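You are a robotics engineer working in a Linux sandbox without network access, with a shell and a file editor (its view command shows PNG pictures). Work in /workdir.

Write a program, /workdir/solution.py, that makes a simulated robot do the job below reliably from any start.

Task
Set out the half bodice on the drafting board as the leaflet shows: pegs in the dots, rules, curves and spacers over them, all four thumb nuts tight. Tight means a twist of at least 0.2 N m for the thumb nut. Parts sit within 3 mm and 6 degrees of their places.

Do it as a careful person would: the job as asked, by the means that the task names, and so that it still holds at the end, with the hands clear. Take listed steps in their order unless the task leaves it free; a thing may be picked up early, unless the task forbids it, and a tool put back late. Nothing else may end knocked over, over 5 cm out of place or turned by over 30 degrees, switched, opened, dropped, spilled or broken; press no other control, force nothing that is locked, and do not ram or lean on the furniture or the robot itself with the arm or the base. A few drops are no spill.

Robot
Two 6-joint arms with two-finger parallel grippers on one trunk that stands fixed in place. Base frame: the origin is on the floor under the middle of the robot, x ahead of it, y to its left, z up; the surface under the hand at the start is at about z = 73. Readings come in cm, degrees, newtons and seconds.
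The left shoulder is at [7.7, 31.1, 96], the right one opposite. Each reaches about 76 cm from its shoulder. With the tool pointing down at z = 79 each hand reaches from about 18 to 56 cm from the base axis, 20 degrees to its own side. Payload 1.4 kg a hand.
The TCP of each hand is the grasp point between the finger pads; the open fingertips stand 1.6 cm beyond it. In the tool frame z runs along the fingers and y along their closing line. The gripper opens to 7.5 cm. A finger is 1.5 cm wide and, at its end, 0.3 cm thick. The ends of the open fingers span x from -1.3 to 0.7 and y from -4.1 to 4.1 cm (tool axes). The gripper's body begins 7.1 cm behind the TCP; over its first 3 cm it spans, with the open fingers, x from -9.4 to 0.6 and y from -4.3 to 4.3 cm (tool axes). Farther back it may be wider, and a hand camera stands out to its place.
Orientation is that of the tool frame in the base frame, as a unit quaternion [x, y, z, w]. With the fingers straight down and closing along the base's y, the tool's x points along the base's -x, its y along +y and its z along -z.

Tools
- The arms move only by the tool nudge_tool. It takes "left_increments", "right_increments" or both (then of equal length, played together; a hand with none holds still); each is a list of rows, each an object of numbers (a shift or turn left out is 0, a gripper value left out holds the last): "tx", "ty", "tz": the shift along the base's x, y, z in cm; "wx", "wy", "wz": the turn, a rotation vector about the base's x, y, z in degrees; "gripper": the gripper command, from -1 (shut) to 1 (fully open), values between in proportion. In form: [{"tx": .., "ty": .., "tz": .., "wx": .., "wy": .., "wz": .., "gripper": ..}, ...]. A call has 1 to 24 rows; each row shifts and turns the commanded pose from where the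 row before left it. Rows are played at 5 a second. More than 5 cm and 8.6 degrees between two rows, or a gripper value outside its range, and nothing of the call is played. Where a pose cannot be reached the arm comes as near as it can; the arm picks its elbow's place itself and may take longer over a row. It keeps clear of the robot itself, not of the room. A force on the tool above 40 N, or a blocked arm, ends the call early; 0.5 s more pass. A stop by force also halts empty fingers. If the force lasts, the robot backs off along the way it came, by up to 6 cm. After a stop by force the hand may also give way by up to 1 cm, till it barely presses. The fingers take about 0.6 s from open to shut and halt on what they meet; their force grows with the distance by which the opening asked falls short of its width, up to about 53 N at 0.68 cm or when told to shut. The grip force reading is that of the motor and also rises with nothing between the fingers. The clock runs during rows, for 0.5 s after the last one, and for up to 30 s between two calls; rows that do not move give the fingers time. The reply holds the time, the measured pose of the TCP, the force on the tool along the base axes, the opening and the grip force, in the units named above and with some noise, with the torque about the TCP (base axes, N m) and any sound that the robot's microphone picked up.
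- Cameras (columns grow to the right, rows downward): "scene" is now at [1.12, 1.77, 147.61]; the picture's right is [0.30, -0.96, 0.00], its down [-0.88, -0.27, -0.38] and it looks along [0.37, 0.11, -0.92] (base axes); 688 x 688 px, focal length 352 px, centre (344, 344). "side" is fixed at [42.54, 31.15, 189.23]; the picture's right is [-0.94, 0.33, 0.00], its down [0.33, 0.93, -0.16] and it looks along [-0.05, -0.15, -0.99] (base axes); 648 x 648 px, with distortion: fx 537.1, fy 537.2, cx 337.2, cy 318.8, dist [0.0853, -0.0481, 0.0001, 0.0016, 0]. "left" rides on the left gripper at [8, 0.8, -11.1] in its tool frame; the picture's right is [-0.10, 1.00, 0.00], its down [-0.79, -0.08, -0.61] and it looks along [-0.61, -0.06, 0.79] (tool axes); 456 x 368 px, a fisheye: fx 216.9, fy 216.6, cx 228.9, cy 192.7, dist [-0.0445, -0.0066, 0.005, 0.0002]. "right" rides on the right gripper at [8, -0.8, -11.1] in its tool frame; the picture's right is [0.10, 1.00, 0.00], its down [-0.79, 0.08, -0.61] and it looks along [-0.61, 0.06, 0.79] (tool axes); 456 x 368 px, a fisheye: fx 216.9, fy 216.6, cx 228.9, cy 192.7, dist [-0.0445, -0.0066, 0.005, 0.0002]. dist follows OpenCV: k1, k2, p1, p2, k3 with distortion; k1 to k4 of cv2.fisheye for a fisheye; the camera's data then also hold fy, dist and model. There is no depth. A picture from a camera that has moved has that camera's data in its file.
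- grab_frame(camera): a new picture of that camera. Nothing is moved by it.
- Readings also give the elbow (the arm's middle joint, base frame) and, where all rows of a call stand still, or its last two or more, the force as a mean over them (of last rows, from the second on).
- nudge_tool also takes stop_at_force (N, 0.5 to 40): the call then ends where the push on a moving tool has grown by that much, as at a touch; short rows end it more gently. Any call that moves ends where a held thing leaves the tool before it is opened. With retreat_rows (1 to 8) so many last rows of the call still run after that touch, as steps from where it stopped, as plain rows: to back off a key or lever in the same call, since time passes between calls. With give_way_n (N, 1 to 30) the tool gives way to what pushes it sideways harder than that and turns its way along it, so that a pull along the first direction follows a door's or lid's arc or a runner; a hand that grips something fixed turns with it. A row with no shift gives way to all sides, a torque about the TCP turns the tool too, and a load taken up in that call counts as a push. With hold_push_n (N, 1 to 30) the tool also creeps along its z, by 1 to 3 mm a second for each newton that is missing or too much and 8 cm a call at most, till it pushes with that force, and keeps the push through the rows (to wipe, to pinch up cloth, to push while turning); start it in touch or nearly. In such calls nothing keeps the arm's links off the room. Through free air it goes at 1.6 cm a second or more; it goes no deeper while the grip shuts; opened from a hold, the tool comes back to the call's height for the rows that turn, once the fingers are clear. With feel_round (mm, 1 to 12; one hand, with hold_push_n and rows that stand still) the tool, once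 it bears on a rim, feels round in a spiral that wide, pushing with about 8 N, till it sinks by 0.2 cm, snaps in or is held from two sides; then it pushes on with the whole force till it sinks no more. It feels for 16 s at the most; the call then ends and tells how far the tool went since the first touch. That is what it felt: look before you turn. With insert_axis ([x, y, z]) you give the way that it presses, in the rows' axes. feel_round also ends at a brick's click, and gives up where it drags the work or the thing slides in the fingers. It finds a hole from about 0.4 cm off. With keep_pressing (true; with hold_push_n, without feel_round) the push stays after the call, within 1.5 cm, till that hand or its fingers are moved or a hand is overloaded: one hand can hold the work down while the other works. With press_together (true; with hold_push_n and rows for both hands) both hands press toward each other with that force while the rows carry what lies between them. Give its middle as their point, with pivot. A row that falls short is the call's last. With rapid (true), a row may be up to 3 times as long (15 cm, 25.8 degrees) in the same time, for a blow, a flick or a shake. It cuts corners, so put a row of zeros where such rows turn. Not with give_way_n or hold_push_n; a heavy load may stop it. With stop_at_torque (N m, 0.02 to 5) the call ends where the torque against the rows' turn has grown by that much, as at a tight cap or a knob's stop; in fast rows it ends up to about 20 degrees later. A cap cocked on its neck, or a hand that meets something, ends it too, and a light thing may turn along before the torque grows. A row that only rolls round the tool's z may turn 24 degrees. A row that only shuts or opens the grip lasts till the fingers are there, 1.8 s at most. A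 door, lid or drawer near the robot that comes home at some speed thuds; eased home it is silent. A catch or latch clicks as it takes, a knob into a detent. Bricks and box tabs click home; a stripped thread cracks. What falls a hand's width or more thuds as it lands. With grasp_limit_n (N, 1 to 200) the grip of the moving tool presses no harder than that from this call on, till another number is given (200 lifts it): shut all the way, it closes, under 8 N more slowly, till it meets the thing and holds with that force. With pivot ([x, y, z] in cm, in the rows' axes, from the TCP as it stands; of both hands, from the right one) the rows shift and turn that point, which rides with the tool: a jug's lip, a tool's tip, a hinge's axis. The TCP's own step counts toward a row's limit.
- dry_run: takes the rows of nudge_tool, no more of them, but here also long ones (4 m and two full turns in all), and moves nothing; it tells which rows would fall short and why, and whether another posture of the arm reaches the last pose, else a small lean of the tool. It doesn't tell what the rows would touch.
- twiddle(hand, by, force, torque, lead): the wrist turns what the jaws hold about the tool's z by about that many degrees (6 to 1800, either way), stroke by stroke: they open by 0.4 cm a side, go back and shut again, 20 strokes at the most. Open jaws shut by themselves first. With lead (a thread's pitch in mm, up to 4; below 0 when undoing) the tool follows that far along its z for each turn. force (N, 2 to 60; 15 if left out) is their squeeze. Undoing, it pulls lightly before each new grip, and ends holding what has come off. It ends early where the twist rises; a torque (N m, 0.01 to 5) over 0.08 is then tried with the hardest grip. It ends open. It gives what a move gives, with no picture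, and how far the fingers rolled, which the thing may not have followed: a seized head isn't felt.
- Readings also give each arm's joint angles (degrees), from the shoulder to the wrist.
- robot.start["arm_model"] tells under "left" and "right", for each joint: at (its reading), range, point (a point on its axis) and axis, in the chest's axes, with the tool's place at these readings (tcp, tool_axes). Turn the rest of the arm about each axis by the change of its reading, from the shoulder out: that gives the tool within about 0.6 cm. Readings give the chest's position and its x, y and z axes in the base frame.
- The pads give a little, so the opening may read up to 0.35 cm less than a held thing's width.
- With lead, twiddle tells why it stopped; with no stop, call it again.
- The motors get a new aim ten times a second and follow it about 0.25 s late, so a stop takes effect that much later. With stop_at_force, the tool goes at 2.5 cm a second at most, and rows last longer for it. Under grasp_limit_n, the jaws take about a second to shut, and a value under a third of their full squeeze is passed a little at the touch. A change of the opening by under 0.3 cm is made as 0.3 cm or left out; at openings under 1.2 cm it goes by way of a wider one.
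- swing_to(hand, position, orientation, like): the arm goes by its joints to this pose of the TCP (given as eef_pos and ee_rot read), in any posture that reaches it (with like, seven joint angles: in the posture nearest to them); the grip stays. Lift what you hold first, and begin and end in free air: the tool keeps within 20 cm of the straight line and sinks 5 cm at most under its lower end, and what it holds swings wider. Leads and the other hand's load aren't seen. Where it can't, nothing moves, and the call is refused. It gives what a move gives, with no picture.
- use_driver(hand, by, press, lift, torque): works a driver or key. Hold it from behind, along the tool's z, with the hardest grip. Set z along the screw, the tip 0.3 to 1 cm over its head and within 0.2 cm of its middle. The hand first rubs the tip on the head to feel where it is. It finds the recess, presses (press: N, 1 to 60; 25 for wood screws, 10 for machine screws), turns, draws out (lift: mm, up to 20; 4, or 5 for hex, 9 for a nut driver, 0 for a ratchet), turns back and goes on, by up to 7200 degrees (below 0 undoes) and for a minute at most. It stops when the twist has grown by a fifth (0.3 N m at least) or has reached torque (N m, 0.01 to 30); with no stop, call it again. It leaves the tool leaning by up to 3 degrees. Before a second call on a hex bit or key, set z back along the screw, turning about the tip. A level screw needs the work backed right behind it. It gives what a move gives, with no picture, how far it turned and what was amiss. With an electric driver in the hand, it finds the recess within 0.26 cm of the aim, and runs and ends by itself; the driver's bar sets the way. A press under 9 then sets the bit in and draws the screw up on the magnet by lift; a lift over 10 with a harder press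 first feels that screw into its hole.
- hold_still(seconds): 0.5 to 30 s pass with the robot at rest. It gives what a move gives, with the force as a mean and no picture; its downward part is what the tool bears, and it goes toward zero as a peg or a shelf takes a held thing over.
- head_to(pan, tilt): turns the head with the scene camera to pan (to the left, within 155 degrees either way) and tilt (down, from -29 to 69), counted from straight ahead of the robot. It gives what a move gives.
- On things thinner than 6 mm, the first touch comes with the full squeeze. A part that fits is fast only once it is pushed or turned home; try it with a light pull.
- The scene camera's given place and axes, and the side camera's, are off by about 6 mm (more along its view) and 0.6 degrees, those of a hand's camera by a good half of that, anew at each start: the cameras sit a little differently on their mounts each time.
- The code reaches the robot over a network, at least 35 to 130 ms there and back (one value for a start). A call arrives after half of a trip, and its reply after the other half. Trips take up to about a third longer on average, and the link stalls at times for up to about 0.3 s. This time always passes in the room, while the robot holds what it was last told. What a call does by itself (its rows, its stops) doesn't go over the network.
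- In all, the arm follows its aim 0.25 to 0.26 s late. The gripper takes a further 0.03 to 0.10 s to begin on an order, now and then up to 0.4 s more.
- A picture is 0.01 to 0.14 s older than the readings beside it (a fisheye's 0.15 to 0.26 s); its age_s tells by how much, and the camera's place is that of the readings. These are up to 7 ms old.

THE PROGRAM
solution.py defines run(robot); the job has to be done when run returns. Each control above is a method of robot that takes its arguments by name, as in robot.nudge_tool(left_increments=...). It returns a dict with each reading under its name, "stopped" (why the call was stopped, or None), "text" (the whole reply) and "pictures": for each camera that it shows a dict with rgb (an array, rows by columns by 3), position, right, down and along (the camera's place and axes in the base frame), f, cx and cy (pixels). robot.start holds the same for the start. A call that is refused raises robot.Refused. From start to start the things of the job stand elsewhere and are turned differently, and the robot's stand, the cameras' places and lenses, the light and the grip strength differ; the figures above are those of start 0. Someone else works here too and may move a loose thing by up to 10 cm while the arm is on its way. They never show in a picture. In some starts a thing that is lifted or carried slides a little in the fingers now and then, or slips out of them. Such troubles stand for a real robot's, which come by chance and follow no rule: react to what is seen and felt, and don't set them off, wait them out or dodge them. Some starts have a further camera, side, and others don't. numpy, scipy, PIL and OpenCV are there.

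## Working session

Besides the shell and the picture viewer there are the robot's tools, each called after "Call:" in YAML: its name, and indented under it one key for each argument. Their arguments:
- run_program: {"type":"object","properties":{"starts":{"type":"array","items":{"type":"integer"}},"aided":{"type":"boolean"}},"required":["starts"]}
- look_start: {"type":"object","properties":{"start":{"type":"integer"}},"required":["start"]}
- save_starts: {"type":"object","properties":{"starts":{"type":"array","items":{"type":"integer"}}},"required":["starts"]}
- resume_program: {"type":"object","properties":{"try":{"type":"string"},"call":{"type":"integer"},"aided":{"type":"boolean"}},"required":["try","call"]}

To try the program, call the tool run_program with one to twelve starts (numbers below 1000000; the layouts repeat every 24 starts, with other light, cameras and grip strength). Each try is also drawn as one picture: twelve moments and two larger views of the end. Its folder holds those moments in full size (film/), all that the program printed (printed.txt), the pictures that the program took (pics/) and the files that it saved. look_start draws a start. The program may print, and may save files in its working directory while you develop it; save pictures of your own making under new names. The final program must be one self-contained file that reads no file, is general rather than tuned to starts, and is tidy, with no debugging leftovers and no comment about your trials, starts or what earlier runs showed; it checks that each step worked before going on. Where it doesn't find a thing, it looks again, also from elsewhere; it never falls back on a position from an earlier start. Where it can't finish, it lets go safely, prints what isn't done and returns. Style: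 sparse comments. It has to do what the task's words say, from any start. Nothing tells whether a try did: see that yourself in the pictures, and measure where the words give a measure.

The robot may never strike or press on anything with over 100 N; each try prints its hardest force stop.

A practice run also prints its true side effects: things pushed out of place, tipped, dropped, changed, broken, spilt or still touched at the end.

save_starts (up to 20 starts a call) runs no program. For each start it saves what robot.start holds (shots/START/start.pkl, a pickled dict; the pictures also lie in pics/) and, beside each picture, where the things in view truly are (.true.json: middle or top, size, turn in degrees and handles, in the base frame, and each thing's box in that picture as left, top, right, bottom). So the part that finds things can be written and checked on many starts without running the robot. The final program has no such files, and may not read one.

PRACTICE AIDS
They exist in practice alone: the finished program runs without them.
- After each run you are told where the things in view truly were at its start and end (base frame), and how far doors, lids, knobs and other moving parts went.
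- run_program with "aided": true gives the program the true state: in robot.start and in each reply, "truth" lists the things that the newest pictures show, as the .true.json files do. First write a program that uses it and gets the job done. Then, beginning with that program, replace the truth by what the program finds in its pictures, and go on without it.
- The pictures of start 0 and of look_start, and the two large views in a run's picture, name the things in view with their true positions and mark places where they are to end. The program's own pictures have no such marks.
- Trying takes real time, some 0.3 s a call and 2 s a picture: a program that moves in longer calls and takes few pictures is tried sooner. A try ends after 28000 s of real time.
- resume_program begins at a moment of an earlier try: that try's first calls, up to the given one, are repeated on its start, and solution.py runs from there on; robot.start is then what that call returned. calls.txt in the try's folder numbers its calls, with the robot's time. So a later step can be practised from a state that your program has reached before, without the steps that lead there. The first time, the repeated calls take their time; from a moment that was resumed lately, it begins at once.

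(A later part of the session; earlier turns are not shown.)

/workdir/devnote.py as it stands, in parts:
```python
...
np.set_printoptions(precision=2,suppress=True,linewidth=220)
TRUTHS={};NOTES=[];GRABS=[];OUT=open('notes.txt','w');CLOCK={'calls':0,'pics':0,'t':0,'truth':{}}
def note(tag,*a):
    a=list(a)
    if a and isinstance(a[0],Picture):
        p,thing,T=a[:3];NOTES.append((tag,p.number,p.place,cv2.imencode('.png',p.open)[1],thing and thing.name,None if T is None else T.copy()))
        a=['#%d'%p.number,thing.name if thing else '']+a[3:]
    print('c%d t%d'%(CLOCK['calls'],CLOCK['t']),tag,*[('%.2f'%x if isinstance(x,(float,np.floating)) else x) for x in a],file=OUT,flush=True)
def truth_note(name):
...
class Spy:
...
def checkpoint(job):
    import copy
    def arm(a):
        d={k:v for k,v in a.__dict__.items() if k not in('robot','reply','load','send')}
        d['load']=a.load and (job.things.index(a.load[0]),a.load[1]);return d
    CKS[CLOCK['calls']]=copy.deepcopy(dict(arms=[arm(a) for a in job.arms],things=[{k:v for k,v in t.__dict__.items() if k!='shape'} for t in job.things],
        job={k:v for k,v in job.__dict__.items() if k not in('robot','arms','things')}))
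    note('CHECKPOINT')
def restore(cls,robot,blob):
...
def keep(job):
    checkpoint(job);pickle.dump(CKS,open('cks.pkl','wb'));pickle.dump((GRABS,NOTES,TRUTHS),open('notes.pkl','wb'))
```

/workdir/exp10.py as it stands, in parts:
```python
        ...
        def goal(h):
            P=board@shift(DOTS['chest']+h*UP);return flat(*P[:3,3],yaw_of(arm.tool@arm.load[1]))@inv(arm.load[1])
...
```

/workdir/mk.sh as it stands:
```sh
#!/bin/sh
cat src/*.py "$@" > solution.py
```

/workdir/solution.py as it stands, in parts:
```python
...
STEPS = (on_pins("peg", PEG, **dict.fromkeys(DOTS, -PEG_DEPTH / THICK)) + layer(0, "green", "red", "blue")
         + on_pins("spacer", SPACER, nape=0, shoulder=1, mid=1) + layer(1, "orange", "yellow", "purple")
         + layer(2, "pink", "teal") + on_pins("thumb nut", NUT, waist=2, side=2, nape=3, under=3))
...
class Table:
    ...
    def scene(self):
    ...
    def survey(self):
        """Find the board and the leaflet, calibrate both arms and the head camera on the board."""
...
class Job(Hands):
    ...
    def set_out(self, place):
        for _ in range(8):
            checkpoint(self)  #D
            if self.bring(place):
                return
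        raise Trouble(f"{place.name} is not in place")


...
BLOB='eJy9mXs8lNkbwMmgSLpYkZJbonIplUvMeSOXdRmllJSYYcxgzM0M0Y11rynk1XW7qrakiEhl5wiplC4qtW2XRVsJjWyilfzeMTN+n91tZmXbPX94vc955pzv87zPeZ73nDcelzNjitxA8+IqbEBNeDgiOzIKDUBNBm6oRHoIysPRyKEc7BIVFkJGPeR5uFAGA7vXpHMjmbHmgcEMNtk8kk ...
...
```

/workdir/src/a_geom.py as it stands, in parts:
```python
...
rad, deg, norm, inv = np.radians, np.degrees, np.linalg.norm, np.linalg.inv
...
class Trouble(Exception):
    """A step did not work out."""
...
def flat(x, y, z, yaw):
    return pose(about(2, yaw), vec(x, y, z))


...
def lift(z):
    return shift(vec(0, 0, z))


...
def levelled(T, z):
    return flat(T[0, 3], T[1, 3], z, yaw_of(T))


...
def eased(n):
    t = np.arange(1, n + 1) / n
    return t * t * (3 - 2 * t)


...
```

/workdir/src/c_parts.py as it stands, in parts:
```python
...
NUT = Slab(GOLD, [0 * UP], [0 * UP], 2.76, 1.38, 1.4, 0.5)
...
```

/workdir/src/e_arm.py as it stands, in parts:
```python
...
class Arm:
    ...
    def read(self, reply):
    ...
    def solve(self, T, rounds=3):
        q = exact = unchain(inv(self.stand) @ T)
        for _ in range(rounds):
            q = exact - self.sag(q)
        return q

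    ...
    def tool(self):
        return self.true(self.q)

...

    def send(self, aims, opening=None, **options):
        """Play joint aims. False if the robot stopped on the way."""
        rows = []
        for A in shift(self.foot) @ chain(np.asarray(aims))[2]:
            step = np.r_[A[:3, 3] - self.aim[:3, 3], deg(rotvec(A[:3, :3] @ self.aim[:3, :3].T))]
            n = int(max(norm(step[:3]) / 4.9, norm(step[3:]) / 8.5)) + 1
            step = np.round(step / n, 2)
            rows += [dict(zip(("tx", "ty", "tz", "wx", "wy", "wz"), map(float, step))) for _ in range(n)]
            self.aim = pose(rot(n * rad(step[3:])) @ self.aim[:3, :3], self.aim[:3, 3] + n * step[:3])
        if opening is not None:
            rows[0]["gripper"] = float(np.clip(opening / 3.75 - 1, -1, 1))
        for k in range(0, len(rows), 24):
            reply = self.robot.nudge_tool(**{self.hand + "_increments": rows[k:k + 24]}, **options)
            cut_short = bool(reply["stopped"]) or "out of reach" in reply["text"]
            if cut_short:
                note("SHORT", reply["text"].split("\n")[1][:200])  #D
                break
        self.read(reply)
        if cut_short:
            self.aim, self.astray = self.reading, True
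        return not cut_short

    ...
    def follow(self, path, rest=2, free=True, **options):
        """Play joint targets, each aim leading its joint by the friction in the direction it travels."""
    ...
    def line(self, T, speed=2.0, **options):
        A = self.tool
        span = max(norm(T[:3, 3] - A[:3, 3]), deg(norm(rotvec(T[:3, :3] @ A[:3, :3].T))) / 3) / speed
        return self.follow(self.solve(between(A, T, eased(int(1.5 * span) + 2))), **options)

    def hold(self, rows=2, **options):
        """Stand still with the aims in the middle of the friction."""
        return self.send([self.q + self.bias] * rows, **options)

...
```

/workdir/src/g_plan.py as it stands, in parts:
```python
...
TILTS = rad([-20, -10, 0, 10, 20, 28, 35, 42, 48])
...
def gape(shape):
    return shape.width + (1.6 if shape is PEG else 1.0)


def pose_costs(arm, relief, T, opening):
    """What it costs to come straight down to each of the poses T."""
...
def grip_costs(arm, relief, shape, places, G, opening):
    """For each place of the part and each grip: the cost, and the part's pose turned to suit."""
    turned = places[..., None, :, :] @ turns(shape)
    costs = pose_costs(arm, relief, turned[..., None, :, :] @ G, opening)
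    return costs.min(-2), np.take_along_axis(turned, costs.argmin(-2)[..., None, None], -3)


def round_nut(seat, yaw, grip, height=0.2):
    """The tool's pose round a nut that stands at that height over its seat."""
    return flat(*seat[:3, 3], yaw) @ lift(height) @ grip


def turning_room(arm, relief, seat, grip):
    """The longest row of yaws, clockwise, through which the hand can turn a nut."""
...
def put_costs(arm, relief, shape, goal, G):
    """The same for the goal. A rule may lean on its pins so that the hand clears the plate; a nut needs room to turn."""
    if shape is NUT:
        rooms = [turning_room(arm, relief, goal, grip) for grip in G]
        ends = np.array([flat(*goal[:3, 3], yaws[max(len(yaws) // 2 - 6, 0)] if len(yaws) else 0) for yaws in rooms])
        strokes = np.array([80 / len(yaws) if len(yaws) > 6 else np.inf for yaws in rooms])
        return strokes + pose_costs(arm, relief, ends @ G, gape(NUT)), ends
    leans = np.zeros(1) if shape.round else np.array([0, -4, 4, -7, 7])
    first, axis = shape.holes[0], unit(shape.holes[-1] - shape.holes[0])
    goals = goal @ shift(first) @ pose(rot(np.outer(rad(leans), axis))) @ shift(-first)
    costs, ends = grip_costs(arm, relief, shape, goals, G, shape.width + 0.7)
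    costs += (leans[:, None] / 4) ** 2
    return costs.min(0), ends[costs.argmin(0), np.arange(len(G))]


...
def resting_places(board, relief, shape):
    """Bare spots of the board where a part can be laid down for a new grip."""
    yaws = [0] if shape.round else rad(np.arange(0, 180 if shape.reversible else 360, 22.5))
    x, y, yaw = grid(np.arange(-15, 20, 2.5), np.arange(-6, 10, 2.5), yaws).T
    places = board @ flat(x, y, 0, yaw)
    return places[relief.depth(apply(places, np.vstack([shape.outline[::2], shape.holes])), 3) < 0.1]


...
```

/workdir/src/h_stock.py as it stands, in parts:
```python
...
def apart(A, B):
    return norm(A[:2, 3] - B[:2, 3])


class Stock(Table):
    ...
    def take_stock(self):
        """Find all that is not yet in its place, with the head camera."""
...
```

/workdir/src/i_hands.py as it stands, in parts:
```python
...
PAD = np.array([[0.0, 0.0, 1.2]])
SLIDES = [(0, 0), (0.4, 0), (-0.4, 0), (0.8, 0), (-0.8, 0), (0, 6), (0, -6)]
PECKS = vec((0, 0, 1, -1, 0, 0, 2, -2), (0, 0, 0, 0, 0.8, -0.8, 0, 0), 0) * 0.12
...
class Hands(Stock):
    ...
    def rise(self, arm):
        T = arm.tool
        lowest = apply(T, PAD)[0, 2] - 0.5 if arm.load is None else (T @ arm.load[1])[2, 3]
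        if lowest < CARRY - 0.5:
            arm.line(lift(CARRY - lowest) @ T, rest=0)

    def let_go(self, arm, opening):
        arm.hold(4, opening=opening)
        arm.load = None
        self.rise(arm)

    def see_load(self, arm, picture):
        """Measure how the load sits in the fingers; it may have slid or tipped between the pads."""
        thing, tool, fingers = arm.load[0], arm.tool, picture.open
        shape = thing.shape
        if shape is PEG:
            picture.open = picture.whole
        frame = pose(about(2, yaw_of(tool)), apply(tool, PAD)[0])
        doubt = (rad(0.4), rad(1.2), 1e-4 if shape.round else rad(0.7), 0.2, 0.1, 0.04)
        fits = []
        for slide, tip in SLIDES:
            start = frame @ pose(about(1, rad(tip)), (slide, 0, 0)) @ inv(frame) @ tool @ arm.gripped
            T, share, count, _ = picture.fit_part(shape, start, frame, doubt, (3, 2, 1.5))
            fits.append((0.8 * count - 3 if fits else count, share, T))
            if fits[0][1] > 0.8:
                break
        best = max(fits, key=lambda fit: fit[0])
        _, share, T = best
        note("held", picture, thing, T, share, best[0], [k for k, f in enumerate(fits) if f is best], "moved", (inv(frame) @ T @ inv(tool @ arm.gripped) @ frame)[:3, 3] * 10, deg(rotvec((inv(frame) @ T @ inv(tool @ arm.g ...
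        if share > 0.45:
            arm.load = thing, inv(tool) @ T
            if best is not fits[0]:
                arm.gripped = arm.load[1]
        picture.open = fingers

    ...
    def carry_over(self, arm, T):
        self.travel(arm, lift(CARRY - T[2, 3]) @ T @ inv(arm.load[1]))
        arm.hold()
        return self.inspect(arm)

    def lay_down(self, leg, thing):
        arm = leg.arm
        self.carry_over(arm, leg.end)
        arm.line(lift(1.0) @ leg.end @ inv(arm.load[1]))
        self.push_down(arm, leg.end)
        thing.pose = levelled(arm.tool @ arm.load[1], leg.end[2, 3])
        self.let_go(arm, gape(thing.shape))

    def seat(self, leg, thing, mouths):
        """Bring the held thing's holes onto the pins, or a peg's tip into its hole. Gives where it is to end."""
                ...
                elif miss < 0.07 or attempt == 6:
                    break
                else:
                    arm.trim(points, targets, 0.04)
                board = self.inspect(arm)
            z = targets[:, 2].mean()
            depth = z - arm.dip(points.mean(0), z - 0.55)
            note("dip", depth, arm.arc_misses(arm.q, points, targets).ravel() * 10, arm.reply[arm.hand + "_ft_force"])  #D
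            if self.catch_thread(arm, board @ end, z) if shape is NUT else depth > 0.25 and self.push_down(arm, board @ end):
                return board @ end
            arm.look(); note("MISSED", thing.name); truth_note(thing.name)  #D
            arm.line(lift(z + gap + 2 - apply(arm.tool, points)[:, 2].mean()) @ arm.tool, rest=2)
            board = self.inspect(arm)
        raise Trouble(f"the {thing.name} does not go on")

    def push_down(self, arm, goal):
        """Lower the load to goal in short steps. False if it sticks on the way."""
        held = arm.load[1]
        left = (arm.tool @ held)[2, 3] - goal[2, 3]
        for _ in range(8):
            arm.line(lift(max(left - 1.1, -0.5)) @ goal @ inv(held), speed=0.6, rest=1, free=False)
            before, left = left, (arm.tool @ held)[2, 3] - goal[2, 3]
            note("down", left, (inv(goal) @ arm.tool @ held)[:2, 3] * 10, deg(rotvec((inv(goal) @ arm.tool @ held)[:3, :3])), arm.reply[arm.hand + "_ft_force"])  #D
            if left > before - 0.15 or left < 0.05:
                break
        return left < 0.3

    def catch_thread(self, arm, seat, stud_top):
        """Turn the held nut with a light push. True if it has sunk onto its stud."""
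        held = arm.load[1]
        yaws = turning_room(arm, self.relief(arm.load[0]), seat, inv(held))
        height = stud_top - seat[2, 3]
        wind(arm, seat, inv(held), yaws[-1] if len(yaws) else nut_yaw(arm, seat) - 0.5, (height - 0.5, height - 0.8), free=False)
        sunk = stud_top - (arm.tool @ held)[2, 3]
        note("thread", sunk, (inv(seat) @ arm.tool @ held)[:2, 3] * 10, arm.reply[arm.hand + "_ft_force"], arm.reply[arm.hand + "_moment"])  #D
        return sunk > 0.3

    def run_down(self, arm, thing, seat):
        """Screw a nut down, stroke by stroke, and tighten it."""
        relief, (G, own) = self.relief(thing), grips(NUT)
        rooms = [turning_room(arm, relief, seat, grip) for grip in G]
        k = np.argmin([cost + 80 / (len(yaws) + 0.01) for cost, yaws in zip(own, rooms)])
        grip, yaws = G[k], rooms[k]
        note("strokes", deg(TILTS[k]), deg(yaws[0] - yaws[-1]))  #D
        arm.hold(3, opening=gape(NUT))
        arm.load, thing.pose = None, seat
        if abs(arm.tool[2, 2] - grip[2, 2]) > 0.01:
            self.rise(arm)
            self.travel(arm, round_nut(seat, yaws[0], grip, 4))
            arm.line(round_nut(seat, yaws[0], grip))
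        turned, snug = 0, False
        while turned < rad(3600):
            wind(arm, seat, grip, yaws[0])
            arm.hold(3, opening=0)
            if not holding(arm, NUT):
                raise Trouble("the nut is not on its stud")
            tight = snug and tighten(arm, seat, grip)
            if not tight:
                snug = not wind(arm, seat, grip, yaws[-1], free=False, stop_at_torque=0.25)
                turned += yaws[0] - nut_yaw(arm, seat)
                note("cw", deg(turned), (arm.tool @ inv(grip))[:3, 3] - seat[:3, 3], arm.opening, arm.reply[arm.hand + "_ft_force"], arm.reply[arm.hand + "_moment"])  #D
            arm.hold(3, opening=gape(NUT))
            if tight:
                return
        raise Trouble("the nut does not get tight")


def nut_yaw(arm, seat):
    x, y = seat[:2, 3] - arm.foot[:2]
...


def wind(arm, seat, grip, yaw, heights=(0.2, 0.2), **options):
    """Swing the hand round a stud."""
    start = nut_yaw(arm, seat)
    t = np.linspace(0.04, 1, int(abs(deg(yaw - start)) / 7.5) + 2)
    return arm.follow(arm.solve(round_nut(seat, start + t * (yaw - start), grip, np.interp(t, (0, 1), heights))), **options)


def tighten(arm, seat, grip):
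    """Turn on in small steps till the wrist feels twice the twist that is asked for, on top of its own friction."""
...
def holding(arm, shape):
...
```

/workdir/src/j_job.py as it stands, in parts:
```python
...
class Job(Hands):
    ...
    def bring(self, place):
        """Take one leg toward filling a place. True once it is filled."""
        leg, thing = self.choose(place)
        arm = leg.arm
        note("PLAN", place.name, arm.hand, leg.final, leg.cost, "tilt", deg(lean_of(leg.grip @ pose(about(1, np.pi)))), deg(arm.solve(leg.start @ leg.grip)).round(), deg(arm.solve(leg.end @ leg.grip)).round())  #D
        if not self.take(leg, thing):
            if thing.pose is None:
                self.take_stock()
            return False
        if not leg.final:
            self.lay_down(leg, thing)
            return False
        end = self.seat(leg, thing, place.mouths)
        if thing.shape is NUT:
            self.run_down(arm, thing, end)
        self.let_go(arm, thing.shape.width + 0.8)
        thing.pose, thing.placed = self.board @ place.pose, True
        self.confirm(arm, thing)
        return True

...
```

View /workdir/v/a.png

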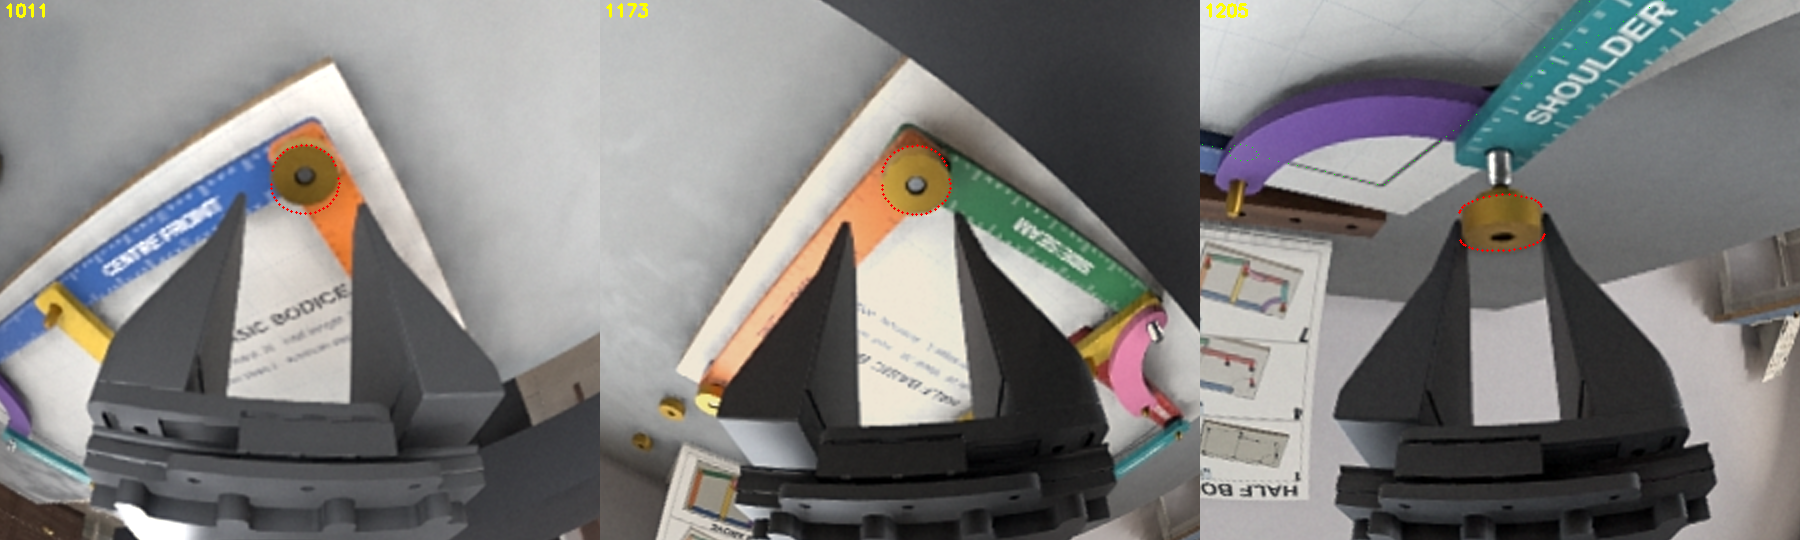

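```bash
cd /workdir; python3 - <<'E'
def sub(p,*pairs):
    s=open(p).read()
    for a,b in pairs:
        assert s.count(a)==1,(p,a,s.count(a))
        s=s.replace(a,b)
    open(p,'w').write(s)
sub('src/e_arm.py',
('''    def send(self, aims, opening=None, **options):
        """Play joint aims. False if the robot stopped on the way."""
        rows = []
''','''    def send(self, aims, opening=None, regrip=None, **options):
        """Play joint aims; with regrip the jaws open that wide for them and shut again. False if the robot stopped on the way."""
        rows, stride = [], 3 if options.get("rapid") else 1
'''),
("n = int(max(norm(step[:3]) / 4.9, norm(step[3:]) / 8.5)) + 1","n = int(max(norm(step[:3]) / 4.9, norm(step[3:]) / 8.5) / stride) + 1"),
('''            rows[0]["gripper"] = float(np.clip(opening / 3.75 - 1, -1, 1))
''','''            rows[0]["gripper"] = float(np.clip(opening / 3.75 - 1, -1, 1))
        if regrip is not None:
            rows = [{"gripper": regrip / 3.75 - 1}, *rows, {"gripper": -1.0}]
'''))
sub('src/g_plan.py',
('''    if shape is NUT:
        rooms = [turning_room(arm, relief, goal, grip) for grip in G]
        ends = np.array([flat(*goal[:3, 3], yaws[max(len(yaws) // 2 - 6, 0)] if len(yaws) else 0) for yaws in rooms])
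        strokes = np.array([80 / len(yaws) if len(yaws) > 6 else np.inf for yaws in rooms])
        return strokes + pose_costs(arm, relief, ends @ G, gape(NUT)), ends
''','''    if shape is NUT:
        rooms = [turning_room(arm, relief, goal, grip) for grip in G]
        ends = np.array([flat(*goal[:3, 3], yaws[max(len(yaws) // 2 - 6, 0)] if len(yaws) else 0) for yaws in rooms])
        strokes = np.array([40 / len(yaws) if len(yaws) > 6 else np.inf for yaws in rooms])
        return strokes + (deg(TILTS) / 12) ** 2 + pose_costs(arm, relief, ends @ G, gape(NUT)), ends
'''),
('''    costs += (leans[:, None] / 4) ** 2
''','''    costs += (leans[:, None] / 4) ** 2 + (deg(np.arccos(-G[:, 2, 2].clip(-1, 1))) / 22) ** 2
'''))
sub('src/i_hands.py',
("if self.catch_thread(arm, board @ end, z) if shape is NUT else depth > 0.25 and self.push_down(arm, board @ end):",
 "if depth > 0.07 and self.catch_thread(arm, board @ end, z) if shape is NUT else depth > 0.25 and self.push_down(arm, board @ end):"),
("        return sunk > 0.3\n","        return sunk > 0.35 and apart(arm.tool @ held, seat) < 0.5\n"),
('''            wind(arm, seat, grip, yaws[0])
            arm.hold(3, opening=0)
            if not holding(arm, NUT):
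                raise Trouble("the nut is not on its stud")
            tight = snug and tighten(arm, seat, grip)
            if not tight:
                snug = not wind(arm, seat, grip, yaws[-1], free=False, stop_at_torque=0.25)
                turned += yaws[0] - nut_yaw(arm, seat)
                note("cw", deg(turned), (arm.tool @ inv(grip))[:3, 3] - seat[:3, 3], arm.opening, arm.reply[arm.hand + "_ft_force"], arm.reply[arm.hand + "_moment"])  #D
            arm.hold(3, opening=gape(NUT))
            if tight:
                return
''','''            wind(arm, seat, grip, yaws[0], rapid=True, regrip=gape(NUT))
            note("back", (arm.tool @ inv(grip))[:3, 3] - seat[:3, 3], arm.opening)  #D
            if not holding(arm, NUT):
                raise Trouble("the nut is not on its stud")
            if snug and tighten(arm, seat, grip) or turned > rad(SHORT_NUT):
                return
            brisk = turned + yaws[0] - yaws[-1] < rad(1850)
            snug = not wind(arm, seat, grip, yaws[-1], rapid=brisk, rest=0, free=False, stop_at_torque=0.25)
            turned += yaws[0] - nut_yaw(arm, seat)
            note("cw", deg(turned), (arm.tool @ inv(grip))[:3, 3] - seat[:3, 3], arm.opening, arm.reply[arm.hand + "_ft_force"], arm.reply[arm.hand + "_moment"])  #D
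'''),
('''        arm.hold(3, opening=gape(NUT))
        arm.load, thing.pose = None, seat
        if abs(arm.tool[2, 2] - grip[2, 2]) > 0.01:
            self.rise(arm)
''','''        arm.load, thing.pose = None, seat
        if abs(arm.tool[2, 2] - grip[2, 2]) > 0.01:
            self.let_go(arm, gape(NUT))
'''),
('''def wind(arm, seat, grip, yaw, heights=(0.2, 0.2), **options):''','''def wind(arm, seat, grip, yaw, heights=(0.2, 0.2), rapid=False, rest=1, **options):'''),
('''    t = np.linspace(0.04, 1, int(abs(deg(yaw - start)) / 7.5) + 2)
    return arm.follow(arm.solve(round_nut(seat, start + t * (yaw - start), grip, np.interp(t, (0, 1), heights))), **options)
''','''    n = int(abs(deg(yaw - start)) / (14 if rapid else 7.5)) + 2
    t = (np.arange(1, n + 1) / n + eased(n)) / 2 if rapid else np.linspace(0.04, 1, n)
    path = round_nut(seat, start + t * (yaw - start), grip, np.interp(t, (0, 1), heights))
    return arm.follow(arm.solve(path), rest, rapid=rapid, **options)
'''))
sub('src/j_job.py',
('''        for _ in range(8):
            checkpoint(self)  #D
            if self.bring(place):
                return
        raise Trouble(f"{place.name} is not in place")
''','''        for _ in range(9):
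            checkpoint(self)  #D
            try:
                if self.bring(place):
                    return
            except Trouble as trouble:
                note("TROUBLE", trouble)  #D
                self.recover()
        raise Trouble(f"{place.name} is not in place")

    def recover(self):
        """Empty the hands, and look anew where everything is."""
        for arm in self.arms:
            if arm.load is not None and holding(arm, arm.load[0].shape):
                self.set_aside(arm)
            elif not arm.parked:
                self.let_go(arm, max(arm.opening, 3))
        self.take_stock()

    def set_aside(self, arm):
        thing, held = arm.load
        relief = self.relief(thing)
        self.rise(arm)
        costs, ends = grip_costs(arm, relief, thing.shape, resting_places(self.board, relief, thing.shape), inv(held)[None], gape(thing.shape))
        if not np.isfinite(costs).any():
            raise Trouble(f"there is no room to lay the {thing.name} down")
        self.lay_down(arm, ends[costs.argmin(), 0])
'''),
("self.lay_down(leg, thing)","self.lay_down(arm, leg.end)"))
sub('src/i_hands.py',
('''    def lay_down(self, leg, thing):
        arm = leg.arm
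        self.carry_over(arm, leg.end)
        arm.line(lift(1.0) @ leg.end @ inv(arm.load[1]))
        self.push_down(arm, leg.end)
        thing.pose = levelled(arm.tool @ arm.load[1], leg.end[2, 3])
''','''    def lay_down(self, arm, end):
        thing = arm.load[0]
        self.carry_over(arm, end)
        arm.line(lift(1.0) @ end @ inv(arm.load[1]))
        self.push_down(arm, end)
        thing.pose = levelled(arm.tool @ arm.load[1], end[2, 3])
'''),
("            if fits[0][1] > 0.8:\n","            if fits[0][1] > 0.92:\n"),
("SLIDES = [(0, 0), (0.4, 0), (-0.4, 0), (0.8, 0), (-0.8, 0), (0, 6), (0, -6)]","SLIDES = [(0, 0), (0.4, 0), (-0.4, 0), (0.8, 0), (-0.8, 0), (0, 3), (0, -3), (0, 6), (0, -6)]"),
("fits.append((0.8 * count - 3 if fits else count, share, T))","fits.append((0.9 * count - 3 if fits else count, share, T))"))
E
cat >> an27.py <<'E'
  import resource;print('peak MB',resource.getrusage(0).ru_maxrss/1024)
E
python3 an27.py 0 2 23 7 | cut -c1-330
```

```text
0 1s peg:l1 peg:l1 peg:l1 peg:l1 peg:l1 gre:l8L7 red:l2 blu:l1 spa:l4t28 spa:r7t20>l1 spa:? ora:l2 yel:l1 pur:r12t20>l1 pin:r4t20 tea:r7>l1 thu:? thu:? thu:? thu:?
2 0s peg:l2t20 peg:l2t20 peg:l3t20 peg:l3t20 peg:? gre:r1 red:l2 blu:l1 spa:l2t20 spa:l3t20 spa:r7t35 ora:l2 yel:l1 pur:l6t28 pin:r3t20 tea:r7>l1 thu:? thu:? thu:? thu:?
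23 1s peg:l2 peg:l2 peg:l2 peg:l2 peg:l3t20 gre:r9>l3L4 red:l3 blu:l1 spa:l2 spa:l6t28 spa:? ora:l1 yel:l1 pur:r8>l1 pin:r1 tea:r6>l1 thu:? thu:? thu:? thu:?
7 1s peg:l1 peg:l1 peg:l1 peg:l2 peg:l2 gre:l1 red:l2 blu:l2 spa:l1 spa:l3t20 spa:? ora:l15t48 yel:l1 pur:r10>l1 pin:r5t28 tea:r7>l1 thu:? thu:? thu:? thu:?
peak MB 207.265625
```

```bash
cd /workdir; sed -i 's/wind(arm, seat, grip, yaws\[0\], rapid=True, regrip=gape(NUT))/wind(arm, seat, grip, yaws[0], rapid=True, free=turned < rad(500), regrip=gape(NUT))/' src/i_hands.py; cat > main.py <<'E'
SHORT_NUT=250
def run(robot):
    robot=Spy(robot)
    j=restore(Job,robot,BLOB) if 'BLOB' in globals() else Job(robot)
    try:
        if j.board is None: j.survey();checkpoint(j)
        if not any(t.lifted for t in j.things): j.take_stock()
        for place in STEPS[sum(t.placed for t in j.things):]: j.set_out(place)
        j.scene();note('DONE')
    except Exception: note('EXC',traceback.format_exc())
    import resource;note('cpu',time.process_time(),'MB',resource.getrusage(0).ru_maxrss/1024)
    keep(j)
E
sed -i "s/print('c%d t%d'%(CLOCK\['calls'\],CLOCK\['t'\])/print('c%d t%d w%d'%(CLOCK['calls'],CLOCK['t'],time.time()-W0)/; s/^TRUTHS={};/W0=time.time();TRUTHS={};/" devnote.py; ./mk.sh devnote.py main.py; python3 -c "import solution"; python3 -m pyflakes solution.py 2>&1 | head
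```

```text
python3.13: No module named pyflakes
```

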